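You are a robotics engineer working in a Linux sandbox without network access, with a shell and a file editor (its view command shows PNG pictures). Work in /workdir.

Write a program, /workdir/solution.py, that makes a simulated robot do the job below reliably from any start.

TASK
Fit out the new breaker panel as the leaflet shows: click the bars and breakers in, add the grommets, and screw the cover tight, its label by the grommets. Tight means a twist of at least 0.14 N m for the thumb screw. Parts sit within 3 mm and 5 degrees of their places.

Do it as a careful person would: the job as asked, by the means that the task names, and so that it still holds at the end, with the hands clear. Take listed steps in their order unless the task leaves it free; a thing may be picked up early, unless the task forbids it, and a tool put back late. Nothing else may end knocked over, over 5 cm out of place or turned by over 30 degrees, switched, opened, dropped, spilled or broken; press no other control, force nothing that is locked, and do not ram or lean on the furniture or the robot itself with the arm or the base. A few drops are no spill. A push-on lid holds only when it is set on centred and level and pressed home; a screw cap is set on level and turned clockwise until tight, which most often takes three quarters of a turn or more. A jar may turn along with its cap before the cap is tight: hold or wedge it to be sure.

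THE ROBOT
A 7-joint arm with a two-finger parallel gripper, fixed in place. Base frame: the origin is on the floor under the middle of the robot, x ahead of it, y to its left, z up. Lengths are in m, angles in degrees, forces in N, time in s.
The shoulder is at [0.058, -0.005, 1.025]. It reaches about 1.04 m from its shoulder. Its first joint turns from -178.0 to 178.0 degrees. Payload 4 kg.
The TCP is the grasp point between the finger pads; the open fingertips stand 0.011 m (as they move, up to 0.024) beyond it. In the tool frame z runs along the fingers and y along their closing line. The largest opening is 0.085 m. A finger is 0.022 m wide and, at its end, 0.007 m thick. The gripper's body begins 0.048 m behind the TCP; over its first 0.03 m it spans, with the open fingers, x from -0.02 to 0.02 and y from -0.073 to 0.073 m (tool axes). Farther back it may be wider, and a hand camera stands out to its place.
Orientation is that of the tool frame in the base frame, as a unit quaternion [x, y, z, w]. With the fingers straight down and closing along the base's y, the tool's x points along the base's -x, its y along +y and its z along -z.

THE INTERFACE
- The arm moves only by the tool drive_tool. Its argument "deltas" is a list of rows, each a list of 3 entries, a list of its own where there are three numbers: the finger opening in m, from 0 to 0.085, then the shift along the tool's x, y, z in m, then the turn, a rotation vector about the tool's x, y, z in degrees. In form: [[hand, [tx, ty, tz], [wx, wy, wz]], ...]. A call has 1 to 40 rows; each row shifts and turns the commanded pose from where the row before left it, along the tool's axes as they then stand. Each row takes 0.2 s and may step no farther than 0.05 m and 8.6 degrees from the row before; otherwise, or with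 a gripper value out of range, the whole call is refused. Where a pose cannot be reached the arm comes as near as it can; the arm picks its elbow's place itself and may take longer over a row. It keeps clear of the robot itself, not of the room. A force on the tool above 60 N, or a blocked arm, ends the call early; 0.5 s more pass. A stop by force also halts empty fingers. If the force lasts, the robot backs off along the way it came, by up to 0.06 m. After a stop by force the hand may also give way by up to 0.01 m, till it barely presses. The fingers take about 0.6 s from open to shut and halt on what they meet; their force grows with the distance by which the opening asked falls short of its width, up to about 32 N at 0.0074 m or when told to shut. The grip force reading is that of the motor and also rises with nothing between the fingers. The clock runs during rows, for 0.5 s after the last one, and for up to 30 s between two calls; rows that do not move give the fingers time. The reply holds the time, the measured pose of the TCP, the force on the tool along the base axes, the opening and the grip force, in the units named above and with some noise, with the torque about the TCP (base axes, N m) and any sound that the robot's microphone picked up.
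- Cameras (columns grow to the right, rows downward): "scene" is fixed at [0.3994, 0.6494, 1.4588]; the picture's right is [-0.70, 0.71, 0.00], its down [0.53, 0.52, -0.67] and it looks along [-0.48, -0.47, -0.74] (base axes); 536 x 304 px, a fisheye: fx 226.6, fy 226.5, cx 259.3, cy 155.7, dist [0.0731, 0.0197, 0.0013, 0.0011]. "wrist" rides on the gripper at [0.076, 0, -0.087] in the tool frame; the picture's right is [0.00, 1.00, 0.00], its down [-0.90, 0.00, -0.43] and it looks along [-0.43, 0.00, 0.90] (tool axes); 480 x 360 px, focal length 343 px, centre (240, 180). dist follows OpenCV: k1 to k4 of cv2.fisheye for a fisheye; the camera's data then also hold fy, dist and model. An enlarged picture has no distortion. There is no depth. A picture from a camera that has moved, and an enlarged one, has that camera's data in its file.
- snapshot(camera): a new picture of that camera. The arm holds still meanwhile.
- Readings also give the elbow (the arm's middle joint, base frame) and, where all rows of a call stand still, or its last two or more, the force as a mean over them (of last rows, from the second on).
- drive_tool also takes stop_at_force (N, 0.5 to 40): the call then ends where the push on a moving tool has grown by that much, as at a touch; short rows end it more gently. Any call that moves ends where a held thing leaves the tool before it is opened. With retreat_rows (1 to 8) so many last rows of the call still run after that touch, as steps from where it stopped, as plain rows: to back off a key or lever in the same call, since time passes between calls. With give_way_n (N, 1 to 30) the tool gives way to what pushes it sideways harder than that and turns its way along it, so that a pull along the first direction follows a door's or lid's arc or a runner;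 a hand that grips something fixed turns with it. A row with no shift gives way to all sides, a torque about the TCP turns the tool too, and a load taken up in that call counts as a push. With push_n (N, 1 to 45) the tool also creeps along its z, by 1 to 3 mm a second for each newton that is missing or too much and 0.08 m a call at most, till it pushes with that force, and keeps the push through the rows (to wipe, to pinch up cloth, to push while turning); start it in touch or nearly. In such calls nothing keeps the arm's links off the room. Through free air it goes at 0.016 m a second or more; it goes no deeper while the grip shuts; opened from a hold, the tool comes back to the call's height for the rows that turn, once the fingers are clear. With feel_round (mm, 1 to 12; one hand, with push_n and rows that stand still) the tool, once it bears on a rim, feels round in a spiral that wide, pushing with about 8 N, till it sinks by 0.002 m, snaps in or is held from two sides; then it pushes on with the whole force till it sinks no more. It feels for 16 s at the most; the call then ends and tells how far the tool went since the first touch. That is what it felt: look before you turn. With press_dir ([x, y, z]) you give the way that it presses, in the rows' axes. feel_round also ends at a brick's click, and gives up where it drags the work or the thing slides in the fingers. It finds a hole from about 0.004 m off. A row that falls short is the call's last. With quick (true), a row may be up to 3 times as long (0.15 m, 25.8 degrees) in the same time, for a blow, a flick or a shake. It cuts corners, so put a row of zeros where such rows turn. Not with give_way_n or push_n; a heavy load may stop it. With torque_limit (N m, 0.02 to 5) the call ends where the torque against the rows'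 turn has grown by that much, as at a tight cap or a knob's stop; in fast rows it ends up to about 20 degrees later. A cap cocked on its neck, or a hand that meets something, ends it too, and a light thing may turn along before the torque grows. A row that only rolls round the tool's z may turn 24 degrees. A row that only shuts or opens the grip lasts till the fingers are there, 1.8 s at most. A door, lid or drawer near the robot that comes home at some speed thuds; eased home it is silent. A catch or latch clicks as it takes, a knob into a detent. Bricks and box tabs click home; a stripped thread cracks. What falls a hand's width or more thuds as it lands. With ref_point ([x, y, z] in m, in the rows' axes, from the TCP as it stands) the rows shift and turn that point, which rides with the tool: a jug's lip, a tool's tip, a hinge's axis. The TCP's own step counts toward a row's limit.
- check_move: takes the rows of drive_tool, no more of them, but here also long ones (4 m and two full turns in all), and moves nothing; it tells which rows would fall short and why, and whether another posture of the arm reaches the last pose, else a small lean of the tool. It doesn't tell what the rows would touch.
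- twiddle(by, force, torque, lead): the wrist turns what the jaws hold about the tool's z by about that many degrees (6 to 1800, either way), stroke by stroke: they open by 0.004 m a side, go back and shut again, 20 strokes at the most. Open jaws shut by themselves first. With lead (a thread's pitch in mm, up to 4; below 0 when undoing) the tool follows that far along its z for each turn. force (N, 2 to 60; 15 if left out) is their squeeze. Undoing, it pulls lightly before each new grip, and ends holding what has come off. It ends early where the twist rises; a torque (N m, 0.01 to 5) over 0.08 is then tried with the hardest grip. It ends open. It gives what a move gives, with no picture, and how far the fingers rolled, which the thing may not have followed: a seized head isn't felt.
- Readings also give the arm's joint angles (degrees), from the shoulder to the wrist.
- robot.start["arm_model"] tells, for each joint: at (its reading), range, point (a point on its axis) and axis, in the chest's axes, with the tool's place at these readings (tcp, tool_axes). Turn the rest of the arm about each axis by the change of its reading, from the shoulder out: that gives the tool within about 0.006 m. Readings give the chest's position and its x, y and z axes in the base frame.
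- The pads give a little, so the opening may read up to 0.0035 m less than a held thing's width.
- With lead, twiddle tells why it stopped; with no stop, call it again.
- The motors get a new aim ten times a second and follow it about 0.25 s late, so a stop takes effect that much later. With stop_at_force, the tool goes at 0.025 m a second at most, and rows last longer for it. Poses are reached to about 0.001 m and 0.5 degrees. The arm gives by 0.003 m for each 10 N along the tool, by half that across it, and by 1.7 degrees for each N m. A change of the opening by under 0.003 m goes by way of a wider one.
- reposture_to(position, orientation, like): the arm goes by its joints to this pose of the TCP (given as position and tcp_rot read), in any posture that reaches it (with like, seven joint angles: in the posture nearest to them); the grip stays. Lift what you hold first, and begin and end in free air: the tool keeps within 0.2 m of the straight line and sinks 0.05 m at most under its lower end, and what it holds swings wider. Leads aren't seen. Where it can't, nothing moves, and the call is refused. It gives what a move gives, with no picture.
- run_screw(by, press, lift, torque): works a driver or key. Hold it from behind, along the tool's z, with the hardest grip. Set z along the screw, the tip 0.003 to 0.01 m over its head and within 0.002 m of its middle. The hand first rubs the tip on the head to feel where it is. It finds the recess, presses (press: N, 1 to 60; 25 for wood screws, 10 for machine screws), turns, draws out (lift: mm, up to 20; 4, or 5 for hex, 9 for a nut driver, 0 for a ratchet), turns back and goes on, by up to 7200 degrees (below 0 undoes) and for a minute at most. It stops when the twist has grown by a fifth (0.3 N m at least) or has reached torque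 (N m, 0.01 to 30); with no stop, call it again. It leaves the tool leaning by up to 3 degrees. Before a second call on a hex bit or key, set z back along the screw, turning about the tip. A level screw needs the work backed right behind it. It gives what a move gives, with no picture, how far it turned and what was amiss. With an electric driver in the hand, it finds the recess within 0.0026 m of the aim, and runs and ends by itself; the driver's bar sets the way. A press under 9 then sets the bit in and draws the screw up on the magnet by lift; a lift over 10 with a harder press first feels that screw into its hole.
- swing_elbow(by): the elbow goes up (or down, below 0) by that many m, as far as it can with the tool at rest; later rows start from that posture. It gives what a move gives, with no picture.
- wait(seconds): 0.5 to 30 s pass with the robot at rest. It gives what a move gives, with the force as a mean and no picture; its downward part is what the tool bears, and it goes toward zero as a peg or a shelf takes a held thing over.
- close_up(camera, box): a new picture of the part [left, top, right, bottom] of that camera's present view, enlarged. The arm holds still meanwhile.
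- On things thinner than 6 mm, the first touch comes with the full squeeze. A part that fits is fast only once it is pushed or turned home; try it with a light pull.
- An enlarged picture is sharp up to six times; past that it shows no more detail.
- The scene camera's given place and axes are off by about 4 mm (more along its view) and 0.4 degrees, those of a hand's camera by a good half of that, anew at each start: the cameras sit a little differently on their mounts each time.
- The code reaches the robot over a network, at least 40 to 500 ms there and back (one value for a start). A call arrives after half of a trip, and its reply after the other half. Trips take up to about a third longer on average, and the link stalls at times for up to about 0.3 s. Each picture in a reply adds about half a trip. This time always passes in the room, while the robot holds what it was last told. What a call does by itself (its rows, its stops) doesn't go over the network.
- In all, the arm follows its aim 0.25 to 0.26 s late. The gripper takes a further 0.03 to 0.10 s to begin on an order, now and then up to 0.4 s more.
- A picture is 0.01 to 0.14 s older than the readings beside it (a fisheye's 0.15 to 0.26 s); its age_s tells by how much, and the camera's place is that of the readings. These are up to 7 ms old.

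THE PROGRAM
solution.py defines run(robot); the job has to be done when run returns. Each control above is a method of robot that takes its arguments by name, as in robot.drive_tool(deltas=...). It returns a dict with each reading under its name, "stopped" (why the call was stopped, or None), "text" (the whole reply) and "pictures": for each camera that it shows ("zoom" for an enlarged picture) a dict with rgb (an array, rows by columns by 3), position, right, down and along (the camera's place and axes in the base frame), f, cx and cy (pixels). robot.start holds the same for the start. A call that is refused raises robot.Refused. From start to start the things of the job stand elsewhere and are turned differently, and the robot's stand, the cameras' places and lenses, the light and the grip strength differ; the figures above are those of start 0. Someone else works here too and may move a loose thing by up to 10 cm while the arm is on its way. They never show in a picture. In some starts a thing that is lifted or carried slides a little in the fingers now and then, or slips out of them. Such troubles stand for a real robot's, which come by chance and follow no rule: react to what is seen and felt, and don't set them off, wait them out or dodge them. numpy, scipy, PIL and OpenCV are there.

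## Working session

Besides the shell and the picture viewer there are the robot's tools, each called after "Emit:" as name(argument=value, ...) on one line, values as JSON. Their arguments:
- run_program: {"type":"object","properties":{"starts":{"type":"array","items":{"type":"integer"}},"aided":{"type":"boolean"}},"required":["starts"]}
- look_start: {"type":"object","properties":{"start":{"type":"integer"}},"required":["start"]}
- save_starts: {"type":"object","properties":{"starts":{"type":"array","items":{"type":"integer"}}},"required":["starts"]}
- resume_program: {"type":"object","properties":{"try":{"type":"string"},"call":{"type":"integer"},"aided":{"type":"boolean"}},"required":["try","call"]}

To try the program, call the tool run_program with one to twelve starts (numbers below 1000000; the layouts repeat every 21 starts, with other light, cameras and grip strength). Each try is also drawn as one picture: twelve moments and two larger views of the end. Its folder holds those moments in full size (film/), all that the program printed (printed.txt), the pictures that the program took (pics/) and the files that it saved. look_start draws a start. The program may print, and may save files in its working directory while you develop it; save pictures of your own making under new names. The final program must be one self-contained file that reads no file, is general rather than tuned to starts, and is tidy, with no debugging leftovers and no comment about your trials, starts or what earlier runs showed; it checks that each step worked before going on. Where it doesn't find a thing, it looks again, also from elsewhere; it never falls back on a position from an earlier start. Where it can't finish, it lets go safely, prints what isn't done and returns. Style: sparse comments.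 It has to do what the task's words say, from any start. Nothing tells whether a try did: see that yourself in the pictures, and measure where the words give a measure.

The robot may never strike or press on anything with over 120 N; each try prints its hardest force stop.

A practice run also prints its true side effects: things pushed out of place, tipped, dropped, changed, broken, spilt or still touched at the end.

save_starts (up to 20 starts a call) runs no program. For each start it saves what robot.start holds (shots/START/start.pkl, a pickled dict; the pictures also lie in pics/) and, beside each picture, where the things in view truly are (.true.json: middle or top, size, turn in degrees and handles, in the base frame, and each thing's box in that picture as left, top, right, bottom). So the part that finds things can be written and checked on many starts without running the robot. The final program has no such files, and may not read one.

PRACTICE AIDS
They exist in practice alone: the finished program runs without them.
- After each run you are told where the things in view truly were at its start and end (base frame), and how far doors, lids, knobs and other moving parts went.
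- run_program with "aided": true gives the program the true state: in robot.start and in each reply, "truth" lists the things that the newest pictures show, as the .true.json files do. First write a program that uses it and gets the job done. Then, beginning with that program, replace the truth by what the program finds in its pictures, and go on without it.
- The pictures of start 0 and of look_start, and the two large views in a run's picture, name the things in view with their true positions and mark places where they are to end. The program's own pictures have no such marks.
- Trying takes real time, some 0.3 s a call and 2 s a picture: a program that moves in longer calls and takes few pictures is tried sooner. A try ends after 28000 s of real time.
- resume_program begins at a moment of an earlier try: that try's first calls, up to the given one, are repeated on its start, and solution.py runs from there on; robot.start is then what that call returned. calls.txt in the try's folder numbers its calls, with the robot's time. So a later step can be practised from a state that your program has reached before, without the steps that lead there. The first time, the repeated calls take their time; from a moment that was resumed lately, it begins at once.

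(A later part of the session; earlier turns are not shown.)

View /workdir/my/m.png

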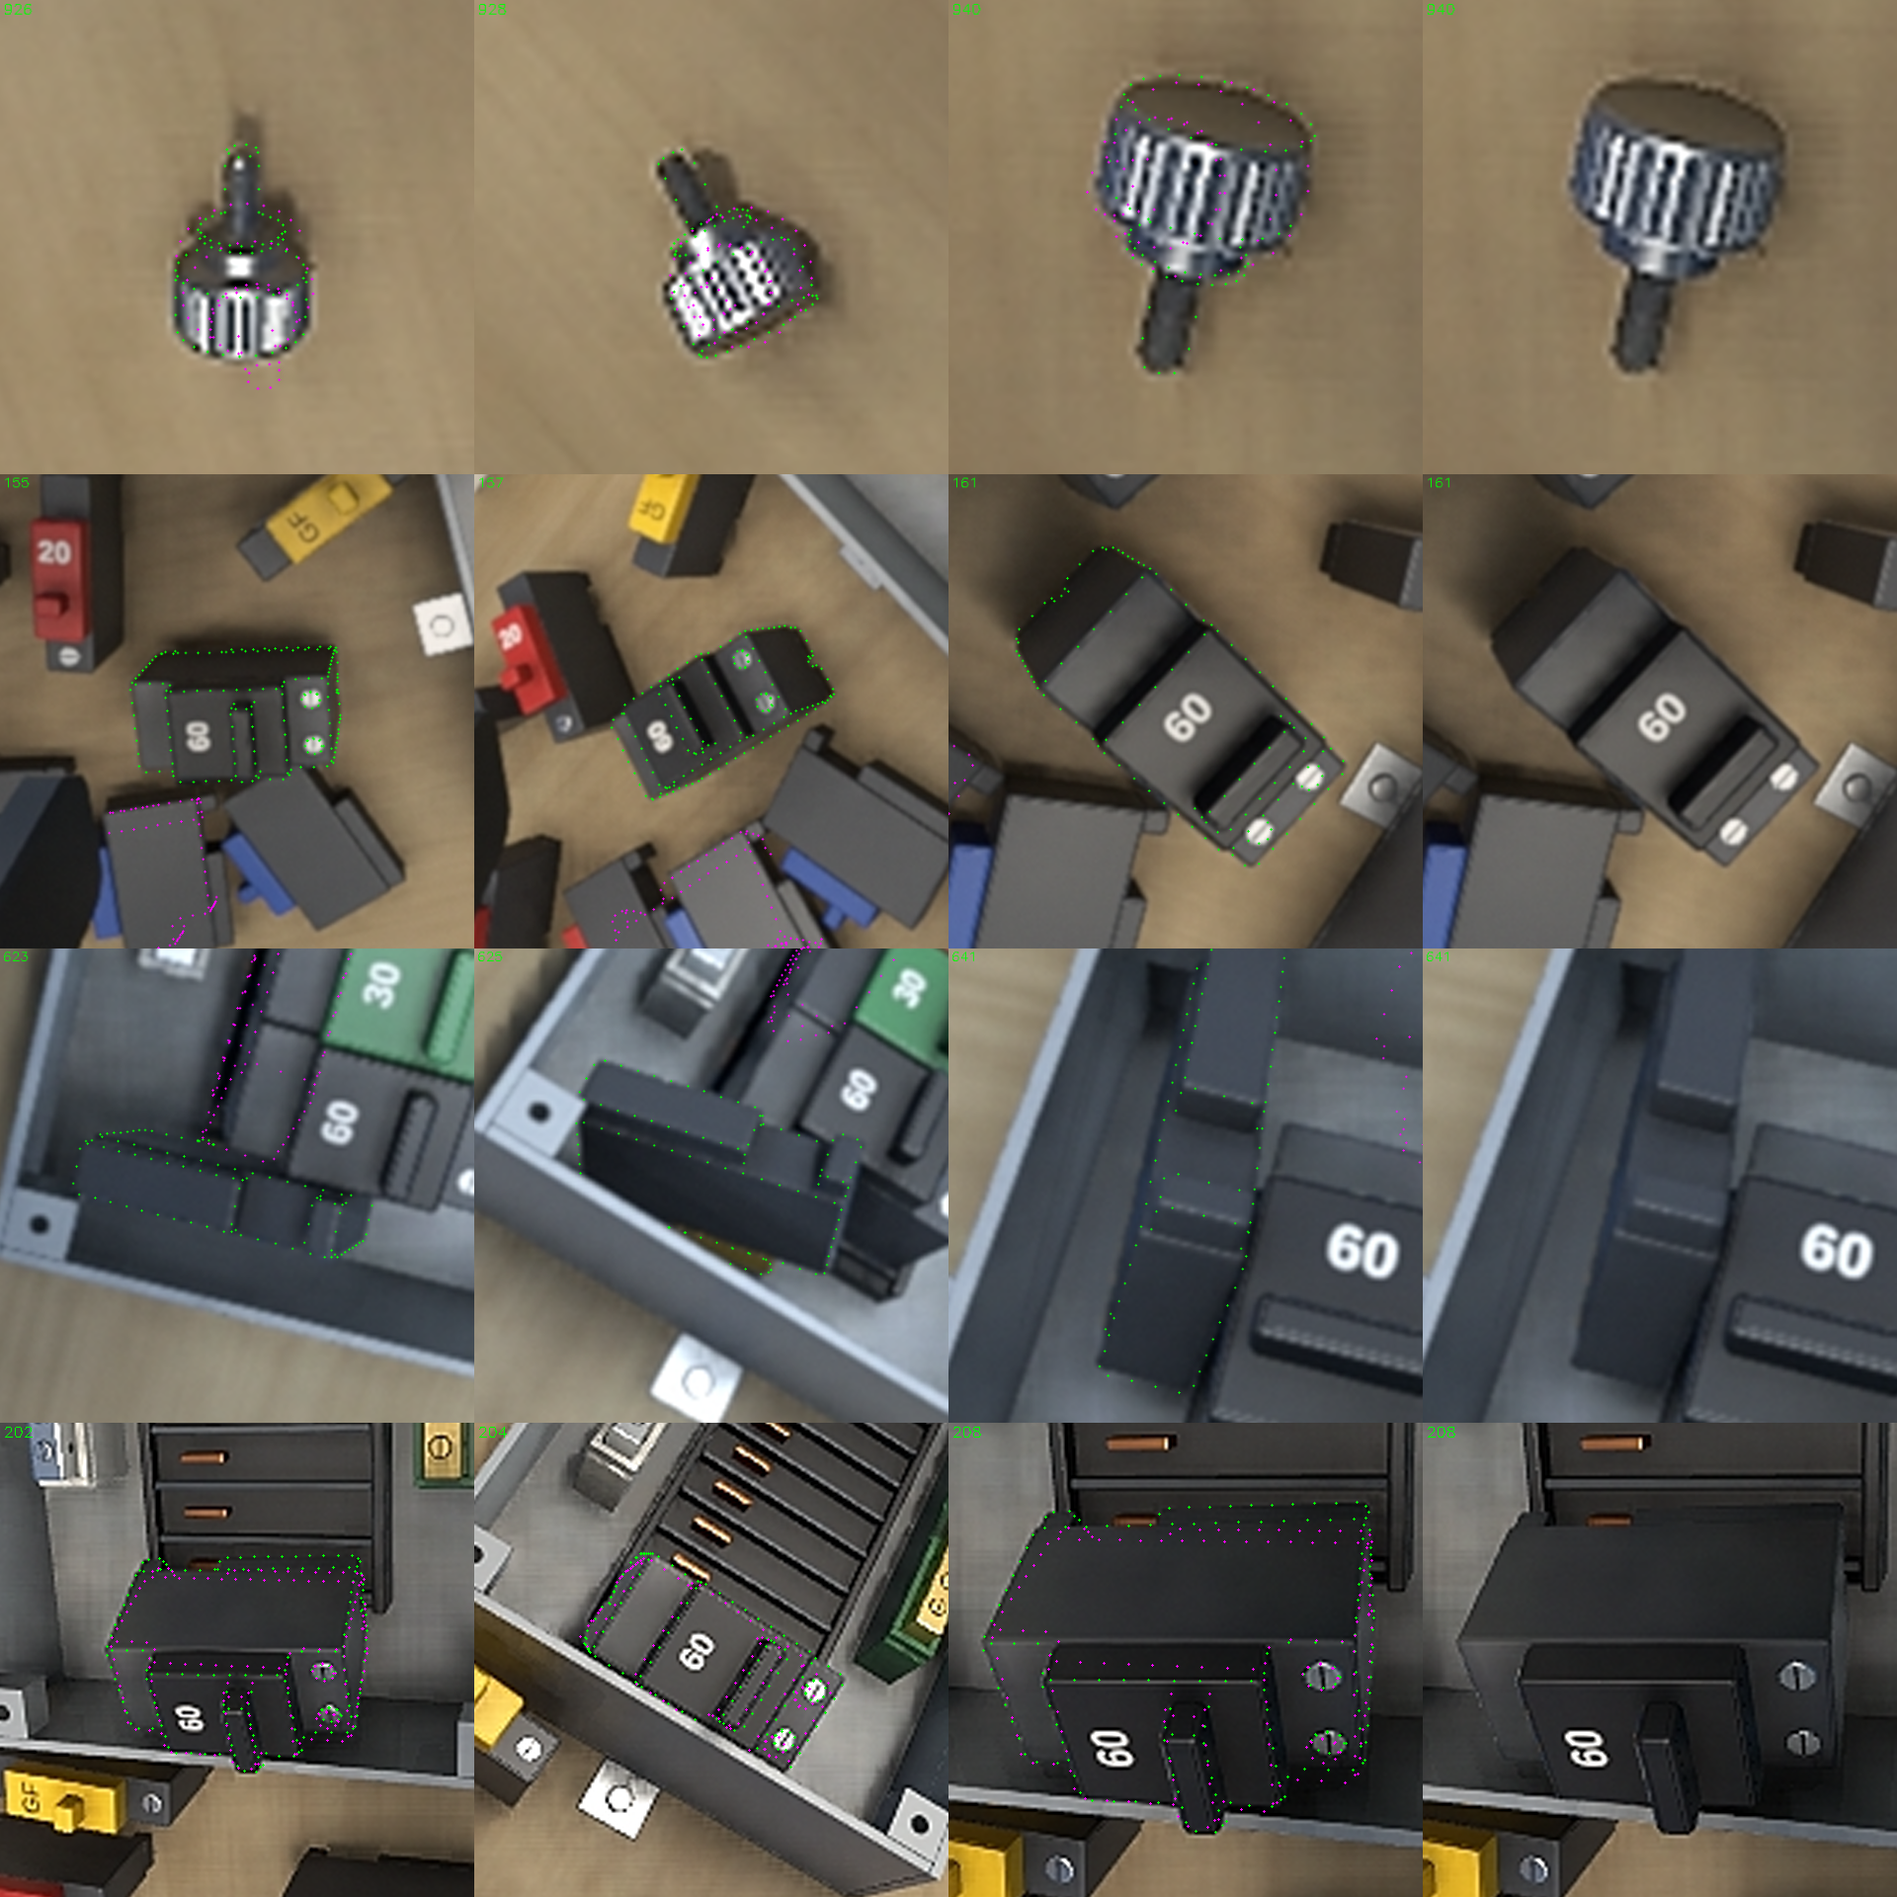

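```bash
cd /workdir; cp -r src my/src_020pre; wc -l src/*; cat src/a_*.py src/b_*.py
```

```text
   210 src/a_geometry.py
   192 src/b_shapes.py
   364 src/c_vision.py
   166 src/d_arm.py
   402 src/e_scene.py
   351 src/f_grips.py
   445 src/g_job.py
  2130 total
"""Fits out the bar breaker panel: bars, breakers, grommets, cover, thumb screws."""
import contextlib
import functools
import itertools

import cv2
import numpy as np
from scipy.ndimage import maximum_filter1d
from scipy.spatial.transform import Rotation

MM = 0.001
EYE = np.eye(3)
UP = EYE[2]


# ---------------------------------------------------------------- geometry

def unit(v):
    v = np.asarray(v, float)
    return v / (np.linalg.norm(v, axis=-1, keepdims=True) + 1e-12)


def turn(vector):
    flat = np.array(vector, float).reshape(-1, 3)
    return (Rotation.from_rotvec(flat, degrees=True).as_matrix() if len(flat) else flat).reshape(np.shape(vector) + (3,))


def about(axis, degrees):
    return turn(np.multiply.outer(degrees, EYE[axis]))


def turn_vector(R):
    return Rotation.from_matrix(R).as_rotvec(degrees=True)


def angle_of(R):
    return np.degrees(np.arccos(np.clip((np.trace(R, axis1=-2, axis2=-1) - 1) / 2, -1, 1)))


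def between(a, b):
    return np.degrees(np.arccos(np.clip(np.sum(unit(a) * unit(b), -1), -1, 1)))


def swing(a, b):
    """The least turn that takes direction a to b, as a vector."""
    axis = np.cross(a, b)
    if np.linalg.norm(axis) < 1e-9:
        axis = np.cross(a, EYE[np.argmin(np.abs(a))])
    return unit(axis) * between(a, b)


def plumb(R):
    """The nearest turn whose z points straight down."""
    return turn(swing(R[:, 2], -UP)) @ R


def transposed(R):
    return np.swapaxes(R, -1, -2)


class Pose:
    """One rigid pose, or an array of them."""

    def __init__(self, p=(0, 0, 0), R=EYE):
        self.p, self.R = np.array(p, float), np.array(R, float)

    def __mul__(self, other):
        return Pose(self.p + (self.R @ other.p[..., None])[..., 0], self.R @ other.R)

    def __getitem__(self, index):
        return Pose(self.p[index], self.R[index])

    def __len__(self):
        return len(self.p)

    def inverse(self):
        back = transposed(self.R)
        return Pose(-(back @ self.p[..., None])[..., 0], back)

    def of(self, points):
        points = np.asarray(points, float)
        if self.p.ndim == 1:
            return points @ self.R.T + self.p
        return points @ transposed(self.R) + self.p[:, None]

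    def moved(self, by):
        return Pose(self.p + by, self.R)

    def raised(self, by):
        return self.moved(UP * by)

    def backed(self, by):
        return self.moved(-self.R[..., 2] * by)

    @property
    def yaw(self):
        return np.degrees(np.arctan2(self.R[1, 0], self.R[0, 0]))

    @staticmethod
    def stack(poses):
        return Pose([q.p for q in poses], [q.R for q in poses])

    @staticmethod
    def join(arrays):
        return Pose(np.concatenate([q.p for q in arrays]), np.concatenate([q.R for q in arrays]))


class Solids:
    """Oriented blocks; a round one is a cylinder about its z."""

    def __init__(self, centre, R, half, colour, round_):
        self.centre, self.R, self.half, self.colour, self.round = centre, R, half, colour, round_

    @staticmethod
    def of(rows):
        a = np.array([tuple(r) + (0,) * (8 - len(r)) for r in rows], float).reshape(-1, 8)
        ends = a[:, :6].reshape(-1, 3, 2) * MM
        return Solids(ends.mean(2), np.tile(EYE, (len(a), 1, 1)), np.abs(ends[..., 1] - ends[..., 0]) / 2,
                      a[:, 6].astype(int), a[:, 7] > 0)

    @staticmethod
    def join(items):
        items = [s.fields() for s in items] or [Solids.of([]).fields()]
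        return Solids(*map(np.concatenate, zip(*items)))

    def fields(self):
        return self.centre, self.R, self.half, self.colour, self.round

    def __getitem__(self, index):
        return Solids(*[f[index] for f in self.fields()])

    def __len__(self):
        return len(self.centre)

    def at(self, pose):
        return Solids(pose.of(self.centre), pose.R @ self.R, self.half, self.colour, self.round)

    def corners(self):
        signs = np.array(list(itertools.product((-1, 1), repeat=3)))
        return self.centre[:, None] + (signs * self.half[:, None]) @ transposed(self.R)

    def hull(self):
        """Corners of the blocks and points on the cylinders' rims."""
        rim = np.array([(np.cos(a), np.sin(a), z) for a in np.arange(16) * np.pi / 8 for z in (-1, 1)])
        rims = [centre + (rim * half) @ R.T for centre, R, half, _, _ in zip(*self[self.round].fields())]
        return np.concatenate([self[~self.round].corners().reshape(-1, 3)] + rims)

    def distances(self, points):
        """Signed distances, points by blocks."""
        q = np.einsum('pbi,bij->pbj', points[:, None] - self.centre, self.R)
        d = np.abs(q) - self.half
        d[:, self.round, :2] = (np.linalg.norm(q[..., :2], axis=-1) - self.half[:, 0])[:, self.round, None]
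        return np.linalg.norm(np.maximum(d, 0), axis=-1) + np.minimum(d.max(-1), 0)

    def hit(self, i, origin, rays):
        """How far along each ray block i is met; infinite for a miss."""
        o, v, half = (origin - self.centre[i]) @ self.R[i], rays @ self.R[i] + 1e-12, self.half[i]
        a, b = (-half - o) / v, (half - o) / v
        near, far = np.minimum(a, b), np.maximum(a, b)
        if self.round[i]:
            vv = v[..., 0] ** 2 + v[..., 1] ** 2
            mid = -(v[..., :2] @ o[:2]) / vv
            chord = mid ** 2 - (o[:2] @ o[:2] - half[0] ** 2) / vv
            chord = np.sign(chord) * np.sqrt(np.abs(chord))
            near[..., 0], far[..., 0] = mid - chord, mid + chord
        near = np.maximum(np.maximum(near[..., 0], near[..., 1]), near[..., 2])
        far = np.minimum(np.minimum(far[..., 0], far[..., 1]), far[..., 2])
        return np.where((near < far) & (far > 0), near, np.inf)

    def blocks(self, eye, points, slack):
        """Which points are hidden from the eye."""
        hidden = np.zeros(len(points), bool)
        if len(points):
            rays, far = unit(points - eye), np.linalg.norm(points - eye, axis=1)
            along = (self.centre - eye) @ rays.T
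            aside = np.sum((self.centre - eye) ** 2, 1)[:, None] - along ** 2
            for i in np.nonzero((aside < np.sum(self.half ** 2, 1)[:, None]).any(1))[0]:
                hidden |= self.hit(i, eye, rays) < far - slack
        return hidden


def gaps(body, poses, world, limit=0.03):
    """The gap between each block of the body and the world at each pose, up to limit; below 0 they overlap."""
    result = np.full((len(poses), len(body)), limit)
    extent = (np.abs(world.R) @ world.half[..., None])[..., 0] + limit
    world_low, world_high = world.centre - extent, world.centre + extent
    for first in range(0, len(poses), 400):
        part = poses[first:first + 400]
        centres, axes = part.of(body.centre), part.R[:, None] @ body.R
        extent = (np.abs(axes) @ body.half[..., None])[..., 0]
        low, high = centres - extent, centres + extent
        k, j = np.nonzero(((low.min(0)[:, None] < world_high) & (high.max(0)[:, None] > world_low)).all(-1))
        n, pair = np.nonzero(((low[:, k] < world_high[j]) & (high[:, k] > world_low[j])).all(-1))
        k, j = k[pair], j[pair]
        t, a, b = np.einsum('ni,nij->nj', centres[n, k] - world.centre[j], world.R[j]), world.half[j], body.half[k]
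        C = transposed(world.R[j]) @ axes[n, k]
        A = np.abs(C)
        gap = np.maximum((np.abs(t) - a - np.einsum('nij,nj->ni', A, b)).max(1),
                         (np.abs(np.einsum('ni,nij->nj', t, C)) - b - np.einsum('ni,nij->nj', a, A)).max(1))
        n, k, t, a, b, C, A, gap = [x[gap < limit] for x in (n, k, t, a, b, C, A, gap)]
        for i in range(3):
            u, v = (i + 1) % 3, (i + 2) % 3
            length = np.sqrt(np.maximum(1 - C[:, i] ** 2, 1e-4))
            apart = np.abs(t[:, v, None] * C[:, u] - t[:, u, None] * C[:, v]) - a[:, u, None] * A[:, v] - a[:, v, None] * A[:, u] \
                - b[:, [1, 2, 0]] * A[:, i][:, [2, 0, 1]] - b[:, [2, 0, 1]] * A[:, i][:, [1, 2, 0]]
            gap = np.maximum(gap, np.where(length > 0.05, apart / length, -1).max(1))
        np.minimum.at(result, (first + n, k), gap)
    return result


# ---------------------------------------------------------------- shapes (mm)

WOOD, PALE, GREY, BLACK, RED, BLUE, YELLOW, GREEN, WHITE, BRASS, STEEL, OTHER = range(12)


def ring(centre, radius, axis=2, sign=1, count=10):
    """A round mark on a face, as edge rows: point, tangent, two normals, smooth, weight."""
    u, v, n = EYE[(axis + 1) % 3], EYE[(axis + 2) % 3], EYE[axis] * sign
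    a = (np.arange(count)[:, None] + 0.5) * 2 * np.pi / count
    out, along = np.cos(a) * u + np.sin(a) * v, np.cos(a) * v - np.sin(a) * u
    return [np.r_[(centre + radius * o) * MM, t, n, n, 0] for o, t in zip(out, along)]


class Shape:
    """Blocks, with points sampled on their edges and faces for matching with pictures."""

    def __init__(self, name, rows, key, step, marks=(), same=(EYE,), rests=(EYE,), looks=None, bevel=0, twins=()):
        self.name, self.key, self.step, self.same, self.rests = name, key, step * MM, np.array(same), np.array(rests)
        self.solids, self.looks, self.bevel = Solids.of(rows), Solids.of(looks or rows), bevel * MM
        self.twins, self.corners = list(twins), self.solids.hull()
        self.middle = (self.corners.min(0) + self.corners.max(0)) / 2
        self.radius = np.linalg.norm(self.corners - self.middle, axis=1).max()
        self.colours = sorted(set(self.looks.colour))
        shuffled = np.random.default_rng(0).permutation
        self.edges = shuffled(self.sample_edges(self.step) + list(marks))
        self.skin = shuffled(self.sample_skin(self.step))

    def apart(self, turns, R):
        """The angles between turns of the shape, its symmetry aside."""
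        return angle_of(transposed(turns)[..., None, :, :] @ (R @ self.same)).min(-1)

    def colour_at(self, points):
        inside = self.looks.distances(points) < 0
        last = len(self.looks) - 1 - inside[:, ::-1].argmax(1)
        return np.where(inside.any(1), self.looks.colour[last], -1)

    def sample_edges(self, step):
        rows, s = [], self.looks
        for centre, half, round_ in zip(s.centre, s.half, s.round):
            if round_:
                count = 24
                for a in np.arange(count) * 360 / count:
                    out, along = about(2, a).T[:2]
                    for end in (-1, 1) if half[0] > step or a % 45 == 0 else ():
                        rows.append(np.r_[centre + out * half[0] + UP * end * half[2], along, out, UP * end, 0])
                    for z in (-0.6, 0, 0.6) if half[2] > step else ():
                        rows.append(np.r_[centre + out * half[0] + UP * z * half[2], UP,
                                          about(2, a - 180 / count)[:, 0], about(2, a + 180 / count)[:, 0], 1])
                continue
            for axis, i, j in itertools.product(range(3), (-1, 1), (-1, 1)):
                n, m = EYE[(axis + 1) % 3] * i, EYE[(axis + 2) % 3] * j
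                count = int(2 * half[axis] / step + 0.6)
                for t in (np.arange(count) + 0.5) * 2 / max(count, 1) - 1:
                    rows.append(np.r_[centre + (n + m + EYE[axis] * t) * half, EYE[axis], n, m, 0])
        rows = np.array(rows)
        P, n, m = rows[:, :3], rows[:, 6:9] * 4e-5, rows[:, 9:12] * 4e-5
        own, above, beside, across = [self.colour_at(P + i * n + j * m) for i, j in ((-1, -1), (1, -1), (-1, 1), (1, 1))]
        hidden = (above >= 0) & (beside >= 0)
        seamless = ((above == own) | (beside == own) | (above == across) & (above >= 0) & (across == own)
                    | (beside == across) & (beside >= 0) & (across == own))
        rows[above >= 0, 6:9] = rows[above >= 0, 9:12]
        rows[beside >= 0, 9:12] = rows[beside >= 0, 6:9]
        return list(rows[(rows[:, 12] > 0) | ~hidden & ~seamless])

    def sample_skin(self, step):
        """Rows of point, normal, area and colour."""
        rows, s = [], self.looks
        for centre, half, colour, round_ in zip(s.centre, s.half, s.colour, s.round):
            counts = np.maximum((2 * half / step / 1.3).round().astype(int), 1)
            ticks = [((np.arange(c) + 0.5) * 2 / c - 1) * h for c, h in zip(counts, half)]
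            for axis, sign in itertools.product((2,) if round_ else range(3), (-1, 1)):
                spots = np.array(list(itertools.product(*ticks[:axis], [sign * half[axis]], *ticks[axis + 1:])))
                area = 4 * half.prod() / half[axis] / len(spots)
                rows += [np.r_[centre + q, EYE[axis] * sign, area, colour] for q in spots
                         if not round_ or np.hypot(*q[:2]) < half[0] * 0.9]
            for out, z in itertools.product(about(2, np.arange(0, 360, 30))[:, :, 0], ticks[2]) if round_ else ():
                rows.append(np.r_[centre + out * half[0] + UP * z, out, np.pi * half[0] * half[2] / 3 / counts[2], colour])
        rows = np.array(rows)
        return rows[self.colour_at(rows[:, :3] + rows[:, 3:6] * 4e-5) < 0]

    def turned(self, pose, R):
        """The pose after a turn, or each of several, about the shape's middle, in its own axes."""
        return pose * Pose(self.middle - R @ self.middle, R)

    def levelled(self, pose, floor):
        """The nearest pose in which the shape rests flat on the floor, if there is one close by."""
        turns = (pose.R @ self.same)[:, None] @ transposed(self.rests)
        i, j = np.unravel_index(turns[..., 2, 2].argmax(), turns.shape[:2])
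        if turns[i, j, 2, 2] < 0.985 or abs(pose.of(self.corners)[:, 2].min() - floor) > 0.005:
            return None
        return self.resting(*pose.of(self.middle)[:2], floor, turn(swing(turns[i, j, :, 2], UP)) @ pose.R)

    def resting(self, x, y, floor, R):
        """The pose with that turn whose middle is over x, y and whose lowest point is on the floor."""
        p = np.array([x, y, 0.0]) - R @ self.middle
        p[2] = floor - (self.corners @ R[2]).min()
        return Pose(p, R)


def mirrored(x0, x1, y0, y1, *rest, x=(1, -1), y=(1, -1)):
    return [(i * x0, i * x1, j * y0, j * y1, *rest) for i in x for j in y]


def disc(x, y, radius, z0, z1, colour):
    return x - radius, x + radius, y - radius, y + radius, z0, z1, colour, 1


RIM, BUS, SEAT, NOTCH, PITCH = 66, 14, 32, 42, 19
HANDLE = (-35, 35, 48, 56, 3, 25)
HOLES = [(i * 147, j * 82) for i, j in ((-1, -1), (1, 1), (1, -1), (-1, 1))]
SIDES = [EYE, about(1, 90), about(1, -90), about(0, 90), about(0, -90), about(0, 180)]
HALF_TURNS = [EYE, about(2, 180), about(0, 180), about(1, 180)]


def panel_shape():
    rows = [(-160, 160, -95, 95, 1, 6, GREY), (-160, 160, 91, 95, 1, RIM, GREY), (-160, 160, -95, -91, 1, NOTCH, GREY),
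            (-115, 115, -42.7, 42.7, 6, BUS, BLACK)]
    rows += mirrored(156, 160, -95, 95, 1, RIM, GREY, y=(1,)) + mirrored(138, 156, 73, 91, 51, RIM, GREY)
    rows += mirrored(10.5, 69.5, -95, -91, NOTCH, RIM, GREY, y=(1,)) + mirrored(90.5, 160, -95, -91, NOTCH, RIM, GREY, y=(1,))
    rows += mirrored(-118, 118, 39.3, 42.7, 6, 20.3, BLACK, x=(1,)) + mirrored(160, 182, -12, 12, 0, 3, STEEL, y=(1,))
    rows += [disc(x, 0, 5, 3, 5, STEEL) for x in (-172, 172)]
    for y, colour in ((65, WHITE), (-65, GREEN)):
        rows += [(-73.5, 73.5, y - 9.5, y + 9.5, 6, SEAT, colour)]
        for wall in ((70.5, 73.5, y - 9.5, y + 9.5), (25, 73.5, y - 9.5, y - 6.5), (25, 73.5, y + 6.5, y + 9.5)):
            rows += mirrored(*wall, SEAT, 37.5, colour, y=(1,))
    paint = [(x - 1.4, x + 1.4, 12.5, 27.5, BUS, 20.5, OTHER) for x in np.arange(-5.5, 6) * PITCH]
    marks = [row for x, y in HOLES for row in ring((x, y, RIM), 2.75, count=12)]
    return Shape('panel', rows, GREEN, 8, marks, looks=rows + paint)


def breaker_shape(name, poles, colour):
    w, t = poles * PITCH / 2 - 0.5, 5 if poles == 1 else 14.5
    top = [(-w, w, -22, 22, 49.5, 60, colour), (-t, t, -11.8, -3.8, 60, 70, colour)]
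    looks = [(-w, w, -38, 38, 9, 49.5, BLACK)] + top
    for x in (np.arange(poles) - (poles - 1) / 2) * PITCH:
        looks += [(x - 7.5, x + 7.5, *ys, 0.5, 9, BLACK) for ys in ((-38, 10), (30, 38))] + [disc(x, -31, 3.6, 49.5, 49.7, STEEL)]
    return Shape(name, [(-w, w, -38, 38, 0, 49.5, BLACK)] + top, colour, 5, rests=SIDES[:5], looks=looks, bevel=1.3,
                 twins=[about(2, 180)])


def bar_shape(name, colour):
    xs = np.arange(-60, 61, 12)
    marks = [row for x in xs for side in (1, -1) for row in ring((x, 6 * side, 7), 1.8, 1, side, 4)]
    rows = [(-70, 70, -6, 6, 0, 14, colour)]
    return Shape(name, rows, colour, 6, marks, HALF_TURNS[:2], [SIDES[i] for i in (0, 1, 3, 5)],
                 rows + [disc(x, 0, 3.4, 14, 15.6, colour) for x in xs], 0.8, about(0, [90, 180, 270]))


def cover_shape():
    rows = mirrored(-160, 160, 23, 95, 0, 3, GREY, x=(1,)) + mirrored(115, 160, -23, 23, 0, 3, GREY, y=(1,))
    rows += [HANDLE + (BLACK,)]
    marks = [row for x, y in HOLES for row in ring((x, y, 3), 3.5, count=12)]
    return Shape('cover', rows, GREY, 10, marks, looks=rows + [(-114, 114, -73, -29.3, 3, 3.2, WHITE)], bevel=0.5)


PANEL = panel_shape()
GROUND_BAR, NEUTRAL_BAR = bar_shape('ground bar', BRASS), bar_shape('neutral bar', STEEL)
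MAIN, DOUBLE = breaker_shape('main breaker', 2, BLACK), breaker_shape('double breaker', 2, GREEN)
RED_20, BLUE_15, YELLOW_GF = [breaker_shape(name + ' breaker', 1, colour)
                              for name, colour in (('red', RED), ('blue', BLUE), ('yellow', YELLOW))]
GROMMET = Shape('grommet', mirrored(-15, 15, 2.5, 6.5, 0, 24, BLACK, x=(1,)) + [(-10, 10, -2.5, 2.5, 0, 24, BLACK)],
                BLACK, 3.5, same=HALF_TURNS, rests=[SIDES[i] for i in (0, 1, 3)], bevel=1.2, twins=[about(1, 90)])
COVER = cover_shape()
SCREW = Shape('thumb screw', [disc(0, 0, *part, STEEL) for part in ((9.5, 18.5, 28), (6.2, 12, 13.3), (4, 13.3, 18.5), (2.4, 0, 12))],
              STEEL, 3.5, same=about(2, np.arange(0, 360, 15)), rests=[SIDES[i] for i in (0, 1, 5)], bevel=0.5)
LEAFLET = Shape('leaflet', [(-210, 210, 0, 300, -4, 0, WHITE)], WHITE, 14, rests=[about(0, 60)])
STRIP = Shape('screw strip', [(-85, 85, -14, 14, 0, 16, PALE)], PALE, 8, same=HALF_TURNS[:2])
REST = Shape('cover rest', [(-80, 80, -8, 8, 0, 18, PALE)], PALE, 8, same=HALF_TURNS[:2])
KINDS = ((RED_20, BLUE_15, YELLOW_GF), (MAIN, DOUBLE), (GROUND_BAR, NEUTRAL_BAR))
BENCH = Solids.of([(-650, 650, -275, 400, -100, 0, WOOD), (-1500, 1500, 400, 500, 0, 1000, OTHER),
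                   (680, 800, -1500, 1500, 0, 1000, OTHER)])


def fingertip(opening):
    """How far the fingertips stand beyond the TCP."""
    return np.interp(opening, [0, 0.02, 0.03, 0.044, 0.06, 0.072, 0.085],
                     [0.0243, 0.0243, 0.0236, 0.0219, 0.0187, 0.0154, 0.0109])


def hand_shape(opening):
    """The first four blocks are the fingers' ends."""
    y, z = opening / 2 / MM, fingertip(opening) / MM
    rows = mirrored(-11, 11, y, y + 7.5, z - 6, z, BLACK, x=(1,)) + mirrored(-11, 11, y, y + 13, z - 42, z - 6, BLACK, x=(1,))
    rows += mirrored(-15, 15, y + 2, y + 31, z - 58, z - 42, BLACK, x=(1,))
    rows += mirrored(-20, 20, max(y - 12, 0), max(y + 31, 50), -48, z - 50, BLACK, x=(1,))
    reach = max(y + 31, 63)
    rows += [(-20, 20, -reach, reach, -93, -48, BLACK), (-56, -30, -16, 16, -120, -77, BLACK),
             (35, 99, -15, 15, -122, -77, BLACK), (30, 80, -49, 49, -172, -123, BLACK),
             (-37, 37, -37, 37, -150, -90, BLACK), (-45, 45, -45, 45, -355, -150, BLACK)]
    return Solids.of(rows)
```

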